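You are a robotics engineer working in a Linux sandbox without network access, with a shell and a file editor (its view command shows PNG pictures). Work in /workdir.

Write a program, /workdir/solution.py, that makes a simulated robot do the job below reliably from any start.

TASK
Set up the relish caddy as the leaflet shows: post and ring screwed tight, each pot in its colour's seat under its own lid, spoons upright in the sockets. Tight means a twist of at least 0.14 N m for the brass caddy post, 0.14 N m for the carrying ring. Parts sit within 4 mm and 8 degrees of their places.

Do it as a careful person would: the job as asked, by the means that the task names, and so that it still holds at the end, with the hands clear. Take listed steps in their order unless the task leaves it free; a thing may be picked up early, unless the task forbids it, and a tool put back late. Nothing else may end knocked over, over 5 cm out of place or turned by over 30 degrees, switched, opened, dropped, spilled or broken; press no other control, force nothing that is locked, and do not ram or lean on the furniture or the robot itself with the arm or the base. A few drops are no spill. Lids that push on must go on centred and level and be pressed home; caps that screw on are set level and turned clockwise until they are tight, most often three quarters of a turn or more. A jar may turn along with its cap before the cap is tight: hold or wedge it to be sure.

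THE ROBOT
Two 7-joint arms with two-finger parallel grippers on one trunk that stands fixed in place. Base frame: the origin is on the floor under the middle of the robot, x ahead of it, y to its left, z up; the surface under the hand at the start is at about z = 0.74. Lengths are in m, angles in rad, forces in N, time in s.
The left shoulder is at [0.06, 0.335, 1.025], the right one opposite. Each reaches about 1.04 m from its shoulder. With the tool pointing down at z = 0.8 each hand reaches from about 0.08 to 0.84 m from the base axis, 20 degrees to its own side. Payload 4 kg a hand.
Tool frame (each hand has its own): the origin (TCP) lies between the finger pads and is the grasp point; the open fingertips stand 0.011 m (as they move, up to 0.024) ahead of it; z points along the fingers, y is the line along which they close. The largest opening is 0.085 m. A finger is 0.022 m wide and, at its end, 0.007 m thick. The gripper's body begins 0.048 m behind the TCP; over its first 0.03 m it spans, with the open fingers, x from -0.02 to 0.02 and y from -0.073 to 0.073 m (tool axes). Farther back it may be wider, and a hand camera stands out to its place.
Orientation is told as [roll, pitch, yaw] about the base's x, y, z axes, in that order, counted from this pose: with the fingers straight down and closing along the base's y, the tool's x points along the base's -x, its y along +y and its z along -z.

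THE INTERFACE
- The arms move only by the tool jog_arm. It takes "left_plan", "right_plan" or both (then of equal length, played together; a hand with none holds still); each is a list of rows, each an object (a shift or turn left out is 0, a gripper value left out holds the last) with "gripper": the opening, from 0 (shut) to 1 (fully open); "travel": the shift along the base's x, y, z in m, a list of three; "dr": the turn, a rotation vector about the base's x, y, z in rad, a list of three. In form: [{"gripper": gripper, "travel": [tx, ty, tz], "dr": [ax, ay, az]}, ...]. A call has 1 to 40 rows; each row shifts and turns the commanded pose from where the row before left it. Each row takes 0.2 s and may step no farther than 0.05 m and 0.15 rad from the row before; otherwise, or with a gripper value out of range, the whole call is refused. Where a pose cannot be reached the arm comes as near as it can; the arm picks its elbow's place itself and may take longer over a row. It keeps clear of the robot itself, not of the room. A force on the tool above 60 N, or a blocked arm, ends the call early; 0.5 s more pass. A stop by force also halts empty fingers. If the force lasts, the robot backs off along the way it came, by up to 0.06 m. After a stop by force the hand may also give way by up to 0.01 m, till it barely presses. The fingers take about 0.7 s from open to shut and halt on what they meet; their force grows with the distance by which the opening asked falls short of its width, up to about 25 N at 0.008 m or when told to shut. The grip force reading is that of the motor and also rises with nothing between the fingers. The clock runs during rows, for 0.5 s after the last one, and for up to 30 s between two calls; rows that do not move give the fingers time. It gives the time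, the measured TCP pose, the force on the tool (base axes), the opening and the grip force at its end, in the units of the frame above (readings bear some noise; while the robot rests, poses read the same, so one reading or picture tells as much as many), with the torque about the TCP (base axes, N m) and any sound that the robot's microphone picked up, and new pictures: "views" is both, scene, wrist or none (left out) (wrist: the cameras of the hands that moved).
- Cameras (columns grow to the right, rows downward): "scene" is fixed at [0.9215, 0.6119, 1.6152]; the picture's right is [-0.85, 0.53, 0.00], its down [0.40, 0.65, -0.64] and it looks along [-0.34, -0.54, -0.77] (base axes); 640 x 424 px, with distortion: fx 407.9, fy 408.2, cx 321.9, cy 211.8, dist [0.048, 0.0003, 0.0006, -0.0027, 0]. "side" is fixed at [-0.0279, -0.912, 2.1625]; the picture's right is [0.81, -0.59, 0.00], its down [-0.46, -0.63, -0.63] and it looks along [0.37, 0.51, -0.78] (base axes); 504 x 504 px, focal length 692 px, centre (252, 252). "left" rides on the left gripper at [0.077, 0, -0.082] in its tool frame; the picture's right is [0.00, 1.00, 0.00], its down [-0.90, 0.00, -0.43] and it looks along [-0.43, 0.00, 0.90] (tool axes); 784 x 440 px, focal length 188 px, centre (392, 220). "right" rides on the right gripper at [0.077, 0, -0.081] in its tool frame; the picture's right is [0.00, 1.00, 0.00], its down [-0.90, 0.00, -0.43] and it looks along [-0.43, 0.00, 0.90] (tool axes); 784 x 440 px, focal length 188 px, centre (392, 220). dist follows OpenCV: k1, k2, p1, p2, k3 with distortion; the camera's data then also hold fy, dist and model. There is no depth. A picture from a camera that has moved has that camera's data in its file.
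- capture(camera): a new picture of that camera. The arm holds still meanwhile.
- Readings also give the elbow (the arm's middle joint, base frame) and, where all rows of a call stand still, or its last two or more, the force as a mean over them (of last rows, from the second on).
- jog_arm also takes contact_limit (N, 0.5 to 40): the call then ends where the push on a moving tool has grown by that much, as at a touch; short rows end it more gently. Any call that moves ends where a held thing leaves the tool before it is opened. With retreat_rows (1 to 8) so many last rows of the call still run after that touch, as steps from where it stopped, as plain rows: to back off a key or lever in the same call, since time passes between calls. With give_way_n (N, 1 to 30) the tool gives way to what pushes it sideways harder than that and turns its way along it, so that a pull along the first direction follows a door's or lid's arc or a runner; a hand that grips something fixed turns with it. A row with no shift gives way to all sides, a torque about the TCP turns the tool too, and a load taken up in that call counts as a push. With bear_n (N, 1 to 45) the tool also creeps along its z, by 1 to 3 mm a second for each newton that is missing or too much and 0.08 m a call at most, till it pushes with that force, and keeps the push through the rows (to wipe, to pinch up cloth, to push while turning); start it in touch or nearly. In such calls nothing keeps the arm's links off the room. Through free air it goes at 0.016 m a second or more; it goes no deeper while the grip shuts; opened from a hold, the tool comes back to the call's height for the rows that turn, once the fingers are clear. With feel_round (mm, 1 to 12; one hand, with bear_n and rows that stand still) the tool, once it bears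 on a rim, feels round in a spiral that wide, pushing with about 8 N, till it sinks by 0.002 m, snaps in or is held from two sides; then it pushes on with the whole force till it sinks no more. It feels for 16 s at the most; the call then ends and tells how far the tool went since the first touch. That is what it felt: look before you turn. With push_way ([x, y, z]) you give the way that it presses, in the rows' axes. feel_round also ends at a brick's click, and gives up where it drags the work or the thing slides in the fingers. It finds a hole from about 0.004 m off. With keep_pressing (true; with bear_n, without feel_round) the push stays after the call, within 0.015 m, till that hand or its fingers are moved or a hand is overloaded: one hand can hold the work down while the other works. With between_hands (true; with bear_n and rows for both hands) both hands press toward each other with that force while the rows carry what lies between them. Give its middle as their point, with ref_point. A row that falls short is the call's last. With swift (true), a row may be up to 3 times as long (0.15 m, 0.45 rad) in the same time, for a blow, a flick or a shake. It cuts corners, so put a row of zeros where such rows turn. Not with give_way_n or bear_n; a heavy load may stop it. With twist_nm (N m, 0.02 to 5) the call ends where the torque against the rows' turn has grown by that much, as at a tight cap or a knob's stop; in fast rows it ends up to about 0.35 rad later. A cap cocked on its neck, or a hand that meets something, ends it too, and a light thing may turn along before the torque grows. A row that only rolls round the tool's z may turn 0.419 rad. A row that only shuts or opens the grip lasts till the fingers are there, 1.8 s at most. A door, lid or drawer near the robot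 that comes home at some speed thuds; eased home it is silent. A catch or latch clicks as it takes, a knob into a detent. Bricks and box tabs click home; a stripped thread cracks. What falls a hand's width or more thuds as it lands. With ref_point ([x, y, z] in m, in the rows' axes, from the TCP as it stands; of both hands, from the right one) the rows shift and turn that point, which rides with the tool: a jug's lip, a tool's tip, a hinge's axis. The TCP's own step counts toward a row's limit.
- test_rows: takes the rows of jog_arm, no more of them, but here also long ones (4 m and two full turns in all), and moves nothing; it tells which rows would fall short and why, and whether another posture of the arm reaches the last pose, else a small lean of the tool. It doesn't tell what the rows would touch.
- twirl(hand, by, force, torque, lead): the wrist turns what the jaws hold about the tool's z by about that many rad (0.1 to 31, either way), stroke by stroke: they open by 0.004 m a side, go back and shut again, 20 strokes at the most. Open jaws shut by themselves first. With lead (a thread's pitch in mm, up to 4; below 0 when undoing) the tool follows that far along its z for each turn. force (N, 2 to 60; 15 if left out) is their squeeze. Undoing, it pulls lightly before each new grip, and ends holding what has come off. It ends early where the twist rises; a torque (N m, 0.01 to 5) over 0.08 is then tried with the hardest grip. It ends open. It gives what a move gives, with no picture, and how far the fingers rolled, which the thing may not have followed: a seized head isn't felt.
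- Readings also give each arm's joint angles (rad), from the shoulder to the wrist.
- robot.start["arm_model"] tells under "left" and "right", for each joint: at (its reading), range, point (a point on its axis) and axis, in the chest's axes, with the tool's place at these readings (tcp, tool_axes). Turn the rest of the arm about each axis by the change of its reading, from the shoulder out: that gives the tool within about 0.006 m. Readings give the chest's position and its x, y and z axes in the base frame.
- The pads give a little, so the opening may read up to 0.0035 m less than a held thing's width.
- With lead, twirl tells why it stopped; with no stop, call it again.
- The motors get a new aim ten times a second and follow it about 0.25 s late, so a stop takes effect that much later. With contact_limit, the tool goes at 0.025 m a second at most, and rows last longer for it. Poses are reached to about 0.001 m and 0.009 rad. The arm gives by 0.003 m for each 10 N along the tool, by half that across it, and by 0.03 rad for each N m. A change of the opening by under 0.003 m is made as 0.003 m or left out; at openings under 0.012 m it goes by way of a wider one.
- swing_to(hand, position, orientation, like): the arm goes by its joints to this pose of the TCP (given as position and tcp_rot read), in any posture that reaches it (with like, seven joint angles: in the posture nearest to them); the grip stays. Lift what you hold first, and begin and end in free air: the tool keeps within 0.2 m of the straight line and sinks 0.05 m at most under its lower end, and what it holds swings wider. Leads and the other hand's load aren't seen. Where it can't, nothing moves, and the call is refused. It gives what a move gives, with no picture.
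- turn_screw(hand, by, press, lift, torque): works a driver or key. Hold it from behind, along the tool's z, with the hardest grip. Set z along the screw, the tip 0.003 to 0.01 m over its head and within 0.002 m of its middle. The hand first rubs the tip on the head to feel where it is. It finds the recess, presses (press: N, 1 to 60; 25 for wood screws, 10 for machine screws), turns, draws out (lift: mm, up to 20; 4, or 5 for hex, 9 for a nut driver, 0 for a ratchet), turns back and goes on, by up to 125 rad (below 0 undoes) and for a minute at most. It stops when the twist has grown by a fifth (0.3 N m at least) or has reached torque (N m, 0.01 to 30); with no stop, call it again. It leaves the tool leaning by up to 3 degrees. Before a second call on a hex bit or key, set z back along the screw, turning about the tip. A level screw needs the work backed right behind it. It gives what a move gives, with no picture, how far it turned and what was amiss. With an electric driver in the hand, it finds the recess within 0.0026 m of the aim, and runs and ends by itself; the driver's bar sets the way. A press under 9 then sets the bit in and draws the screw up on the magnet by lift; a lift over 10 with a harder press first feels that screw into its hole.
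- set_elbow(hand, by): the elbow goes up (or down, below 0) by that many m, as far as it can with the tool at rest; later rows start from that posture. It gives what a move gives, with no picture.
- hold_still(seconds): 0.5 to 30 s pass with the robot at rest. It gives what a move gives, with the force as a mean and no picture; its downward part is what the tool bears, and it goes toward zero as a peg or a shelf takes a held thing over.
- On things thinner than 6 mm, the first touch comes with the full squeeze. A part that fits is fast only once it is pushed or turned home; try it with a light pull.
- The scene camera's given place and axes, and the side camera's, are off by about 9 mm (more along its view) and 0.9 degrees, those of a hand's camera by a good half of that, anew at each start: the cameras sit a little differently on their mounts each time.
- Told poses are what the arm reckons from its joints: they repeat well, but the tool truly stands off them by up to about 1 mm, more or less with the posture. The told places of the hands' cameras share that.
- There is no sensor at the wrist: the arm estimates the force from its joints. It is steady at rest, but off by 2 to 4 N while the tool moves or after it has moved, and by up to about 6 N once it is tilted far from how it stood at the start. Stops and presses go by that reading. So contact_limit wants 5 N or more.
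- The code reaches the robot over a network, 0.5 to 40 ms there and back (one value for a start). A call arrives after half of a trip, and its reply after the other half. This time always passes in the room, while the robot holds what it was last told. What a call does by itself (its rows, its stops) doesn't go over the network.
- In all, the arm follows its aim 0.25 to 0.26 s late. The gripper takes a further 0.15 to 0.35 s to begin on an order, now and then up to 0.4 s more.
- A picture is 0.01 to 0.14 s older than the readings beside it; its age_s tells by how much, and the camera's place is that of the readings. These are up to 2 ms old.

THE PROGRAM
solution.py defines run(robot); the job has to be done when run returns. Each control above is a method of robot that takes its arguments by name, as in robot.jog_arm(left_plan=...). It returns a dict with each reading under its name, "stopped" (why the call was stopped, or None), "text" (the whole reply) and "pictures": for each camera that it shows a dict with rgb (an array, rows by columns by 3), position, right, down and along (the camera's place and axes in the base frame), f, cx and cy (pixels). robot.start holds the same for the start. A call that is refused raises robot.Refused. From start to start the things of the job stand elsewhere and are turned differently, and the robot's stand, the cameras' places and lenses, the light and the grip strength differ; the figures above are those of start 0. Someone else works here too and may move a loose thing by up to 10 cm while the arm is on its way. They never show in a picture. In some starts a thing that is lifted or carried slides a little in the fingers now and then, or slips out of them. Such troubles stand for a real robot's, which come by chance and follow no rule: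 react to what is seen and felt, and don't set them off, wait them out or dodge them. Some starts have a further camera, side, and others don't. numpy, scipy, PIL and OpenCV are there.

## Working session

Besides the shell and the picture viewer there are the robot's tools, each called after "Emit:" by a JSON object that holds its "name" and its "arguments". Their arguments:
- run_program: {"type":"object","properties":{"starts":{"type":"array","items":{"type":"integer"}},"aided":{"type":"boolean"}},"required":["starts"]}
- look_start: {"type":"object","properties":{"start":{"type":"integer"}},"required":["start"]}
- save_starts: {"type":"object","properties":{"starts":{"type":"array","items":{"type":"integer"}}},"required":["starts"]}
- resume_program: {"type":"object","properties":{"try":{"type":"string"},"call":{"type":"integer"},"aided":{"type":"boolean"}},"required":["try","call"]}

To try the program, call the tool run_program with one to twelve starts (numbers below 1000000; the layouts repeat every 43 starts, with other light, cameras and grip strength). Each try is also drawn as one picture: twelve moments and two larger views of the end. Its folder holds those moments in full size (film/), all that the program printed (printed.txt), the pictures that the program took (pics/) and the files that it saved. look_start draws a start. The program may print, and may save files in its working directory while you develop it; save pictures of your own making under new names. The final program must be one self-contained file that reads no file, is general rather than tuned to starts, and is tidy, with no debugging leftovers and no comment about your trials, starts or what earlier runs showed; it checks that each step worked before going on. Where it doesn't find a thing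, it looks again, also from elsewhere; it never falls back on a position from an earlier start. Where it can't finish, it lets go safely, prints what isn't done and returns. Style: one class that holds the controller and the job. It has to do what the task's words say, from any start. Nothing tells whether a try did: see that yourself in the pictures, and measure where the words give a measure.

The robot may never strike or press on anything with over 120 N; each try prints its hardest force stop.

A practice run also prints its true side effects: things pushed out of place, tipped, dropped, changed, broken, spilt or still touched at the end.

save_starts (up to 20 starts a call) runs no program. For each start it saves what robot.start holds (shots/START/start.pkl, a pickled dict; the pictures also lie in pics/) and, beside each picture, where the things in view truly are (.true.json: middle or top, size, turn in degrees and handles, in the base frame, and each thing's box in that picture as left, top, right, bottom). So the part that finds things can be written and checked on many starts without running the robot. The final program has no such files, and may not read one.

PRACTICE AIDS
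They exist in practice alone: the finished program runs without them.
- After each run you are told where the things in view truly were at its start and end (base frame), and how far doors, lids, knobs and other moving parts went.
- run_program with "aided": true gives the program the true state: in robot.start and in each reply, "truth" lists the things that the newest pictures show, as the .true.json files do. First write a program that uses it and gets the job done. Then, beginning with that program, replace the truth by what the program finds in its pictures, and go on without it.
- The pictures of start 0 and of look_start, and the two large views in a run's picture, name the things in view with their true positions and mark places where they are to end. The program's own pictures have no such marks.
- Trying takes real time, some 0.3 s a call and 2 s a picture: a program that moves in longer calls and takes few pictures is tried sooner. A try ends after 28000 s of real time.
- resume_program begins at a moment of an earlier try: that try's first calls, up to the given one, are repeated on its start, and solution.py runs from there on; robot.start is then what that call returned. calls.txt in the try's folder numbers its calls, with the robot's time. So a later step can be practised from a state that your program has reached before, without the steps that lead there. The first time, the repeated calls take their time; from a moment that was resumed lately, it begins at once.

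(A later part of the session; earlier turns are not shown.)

View /workdir/tmp/a.png

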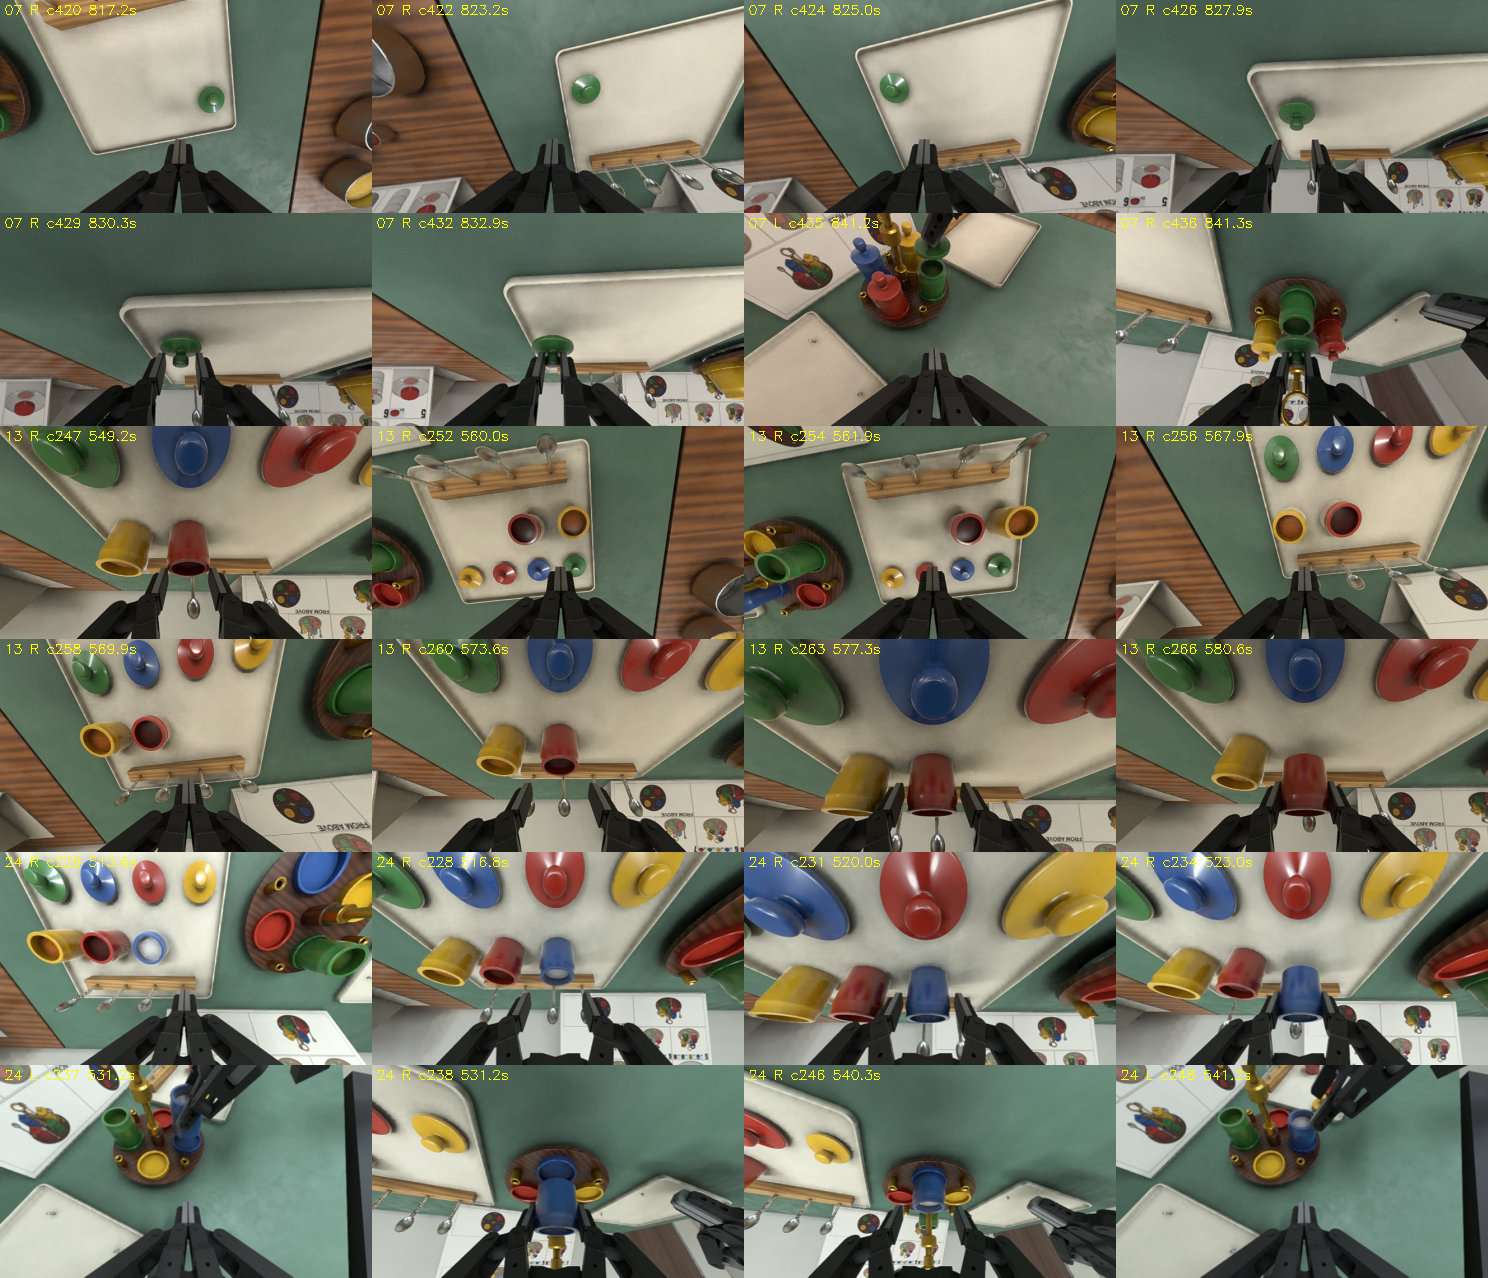

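View /workdir/tmp/b.png

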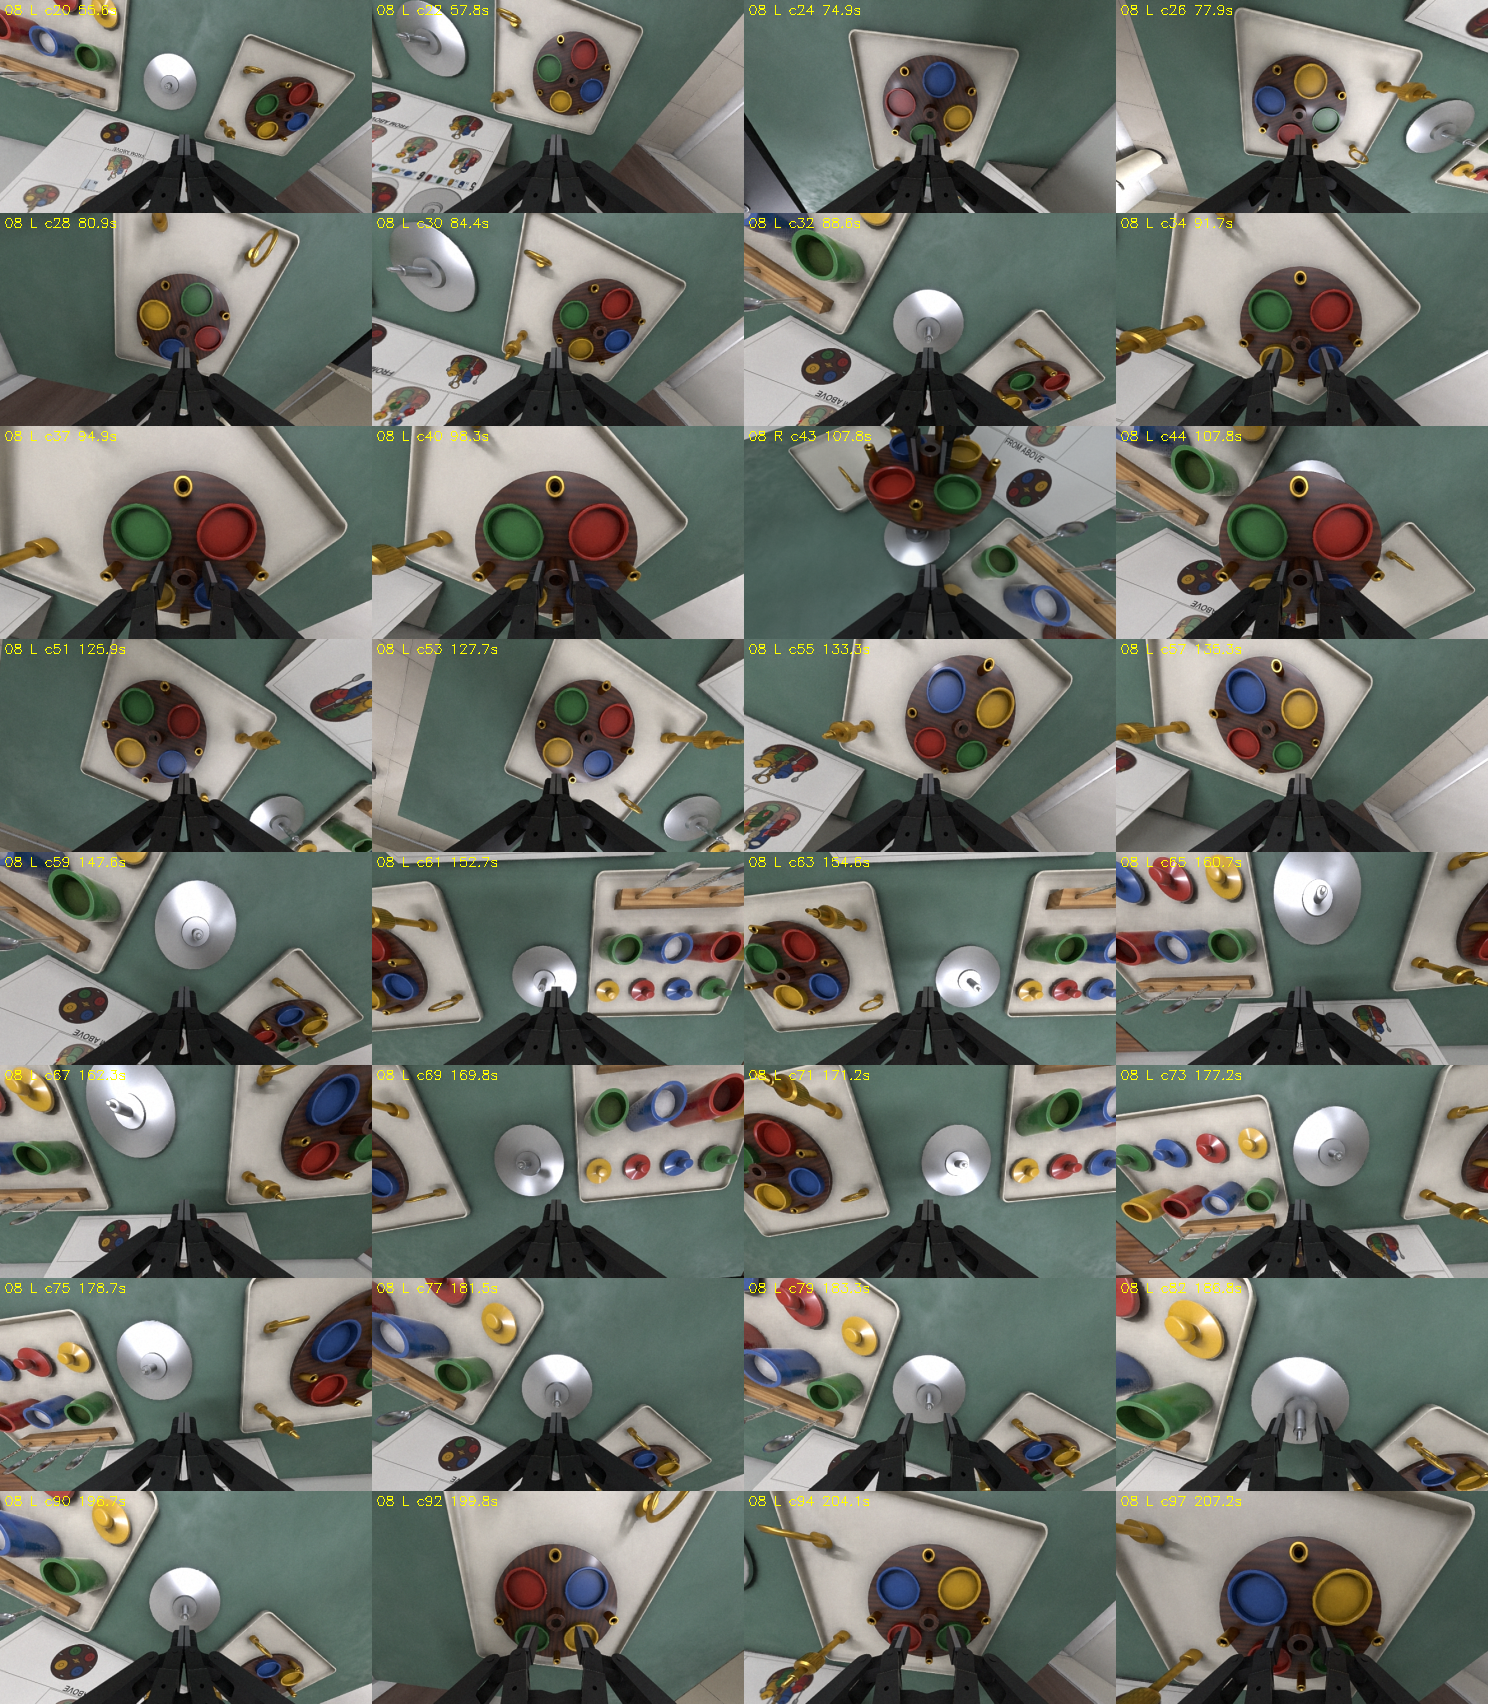

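```bash
cd /workdir; cmp solution.py tmp/final_037.py && cmp solution.py runs/043_start124/solution.py && echo "same as last run"; grep -n -i -E "truth|pickle|open\(|imwrite|debug|trial|earlier run|sleep|hold_still|TODO|^class |^import|^from|print\(|#" solution.py; python3 -m pyflakes solution.py 2>&1 | head; awk 'length>120' solution.py | wc -l; sed -n 1,60p solution.py
```

```text
same as last run
7:from itertools import product
8:from types import SimpleNamespace as Record
10:import cv2
11:import numpy as np
12:from scipy.spatial.transform import Rotation
25:# Geometry
47:# Models of the parts, in mm
174:# Seeing
497:# Room and reach
676:class RelishCaddy:
712:    # Moving
838:    # Looking
1137:    # Taking and putting down
1340:    # Setting in
1489:    # The stand
1566:    # The load
1616:    # The job
1675:                print('Trouble while letting go:', trouble)
1685:            print('Stopped:', trouble)
1688:        print('Not done: ' + ', '.join(undone) if undone else 'The caddy is set up.')
python3.13: No module named pyflakes
0
"""Sets up the relish caddy: turntable on the foot, post and ring screwed tight, then pots, lids and spoons.

Parts are found and measured by fitting models of their shapes to the edges and colours in the hand cameras'
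pictures. A pose is a place p and a matrix R whose columns are the thing's axes, both in the base frame; a part's
origin is the middle of its base. Lengths are in m and headings in degrees, unless a function says otherwise.
"""
from itertools import product
from types import SimpleNamespace as Record

import cv2
import numpy as np
from scipy.spatial.transform import Rotation

UP = np.array([0.0, 0.0, 1.0])
TABLE = 0.740
TRAY = 0.744
SEAT_RADIUS = 0.060
SOCKET_RADIUS = 0.084
RACK_HOLES = (-90, -30, 30, 90)
COLOURS = ('yellow', 'blue', 'red', 'green')
MOUNT_PLACE = np.array([0.077, 0.0, -0.081])
MOUNT_AXES = Rotation.from_euler('zyx', [90, -25.36, 0], degrees=True).as_matrix()


# Geometry

def turn(vector):
    """The rotation by a rotation vector in rad."""
    return Rotation.from_rotvec(vector).as_matrix()


def spin(degrees):
    """The rotation about the upright."""
    return turn(UP * np.radians(degrees))


def way(degrees):
    """The level direction with this heading."""
    return spin(degrees)[:, 0]


def reach_of_tips(opening):
    """How far the fingertips stand ahead of the TCP."""
    return 0.024 - 0.0572 + np.sqrt(0.0572 ** 2 - (opening / 2 - 0.005) ** 2)


# Models of the parts, in mm

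def cone(z0, r0, z1, r1, marks=0, at=(0, 0, 0), flat=1.0):
    """A solid piece round an upright axis; marks is the number of samples on each outline."""
    return np.diag([1.0, flat, z1 - z0]), np.add(at, UP * z0), r0, r1, marks


def rod(a, b, radius, normal):
    """A round piece from a to b in a plane with the given normal."""
    along = np.subtract(b, a)
    return np.c_[np.cross(normal, along) / np.linalg.norm(along), normal, along], np.array(a), radius, radius, 1


def circle(z, radius, count=None, at=(0, 0, 0)):
```

View /workdir/runs/043_start124/film.png

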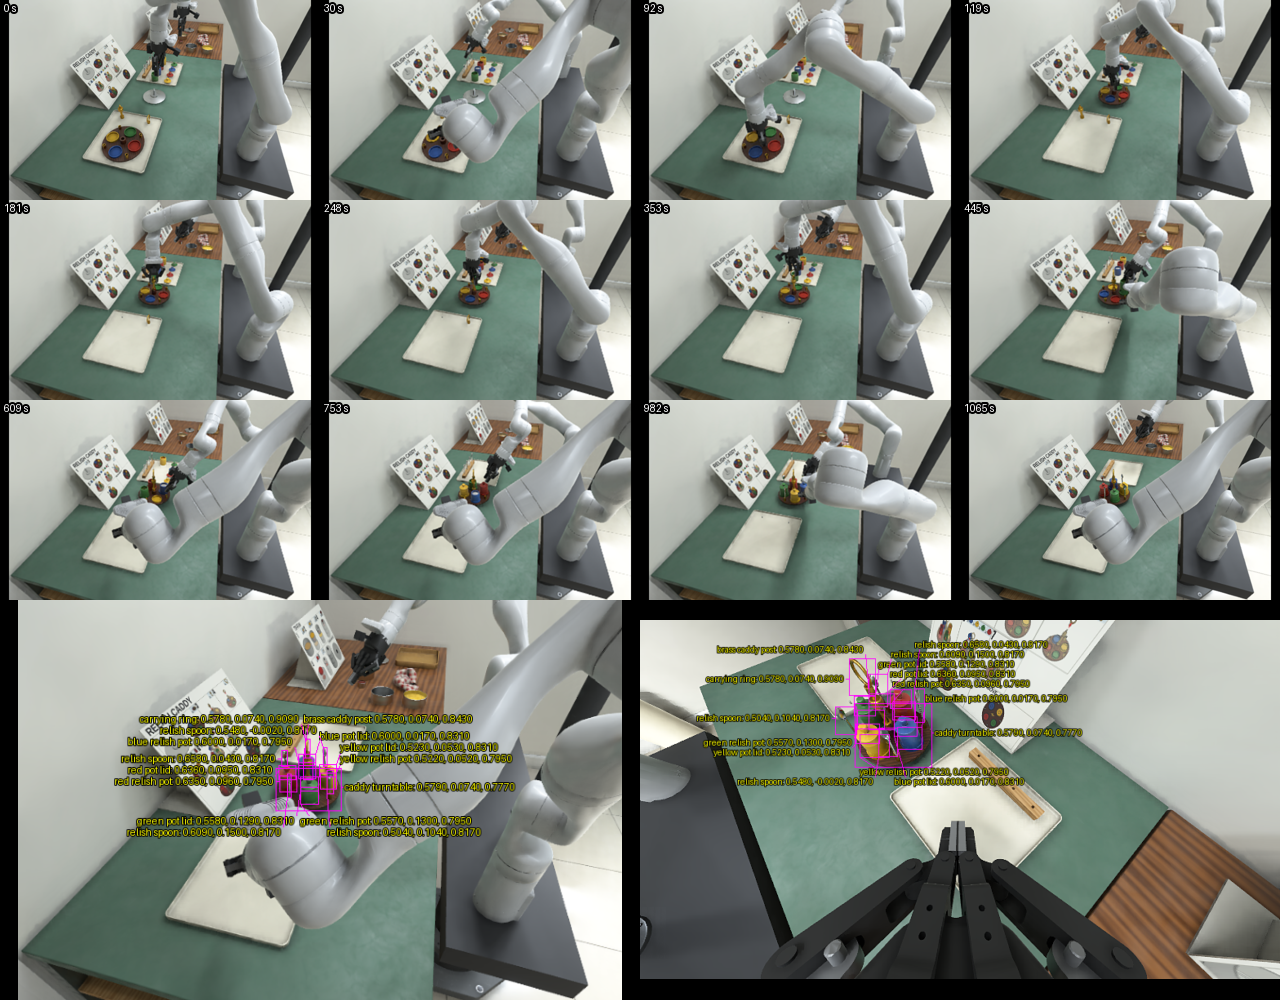

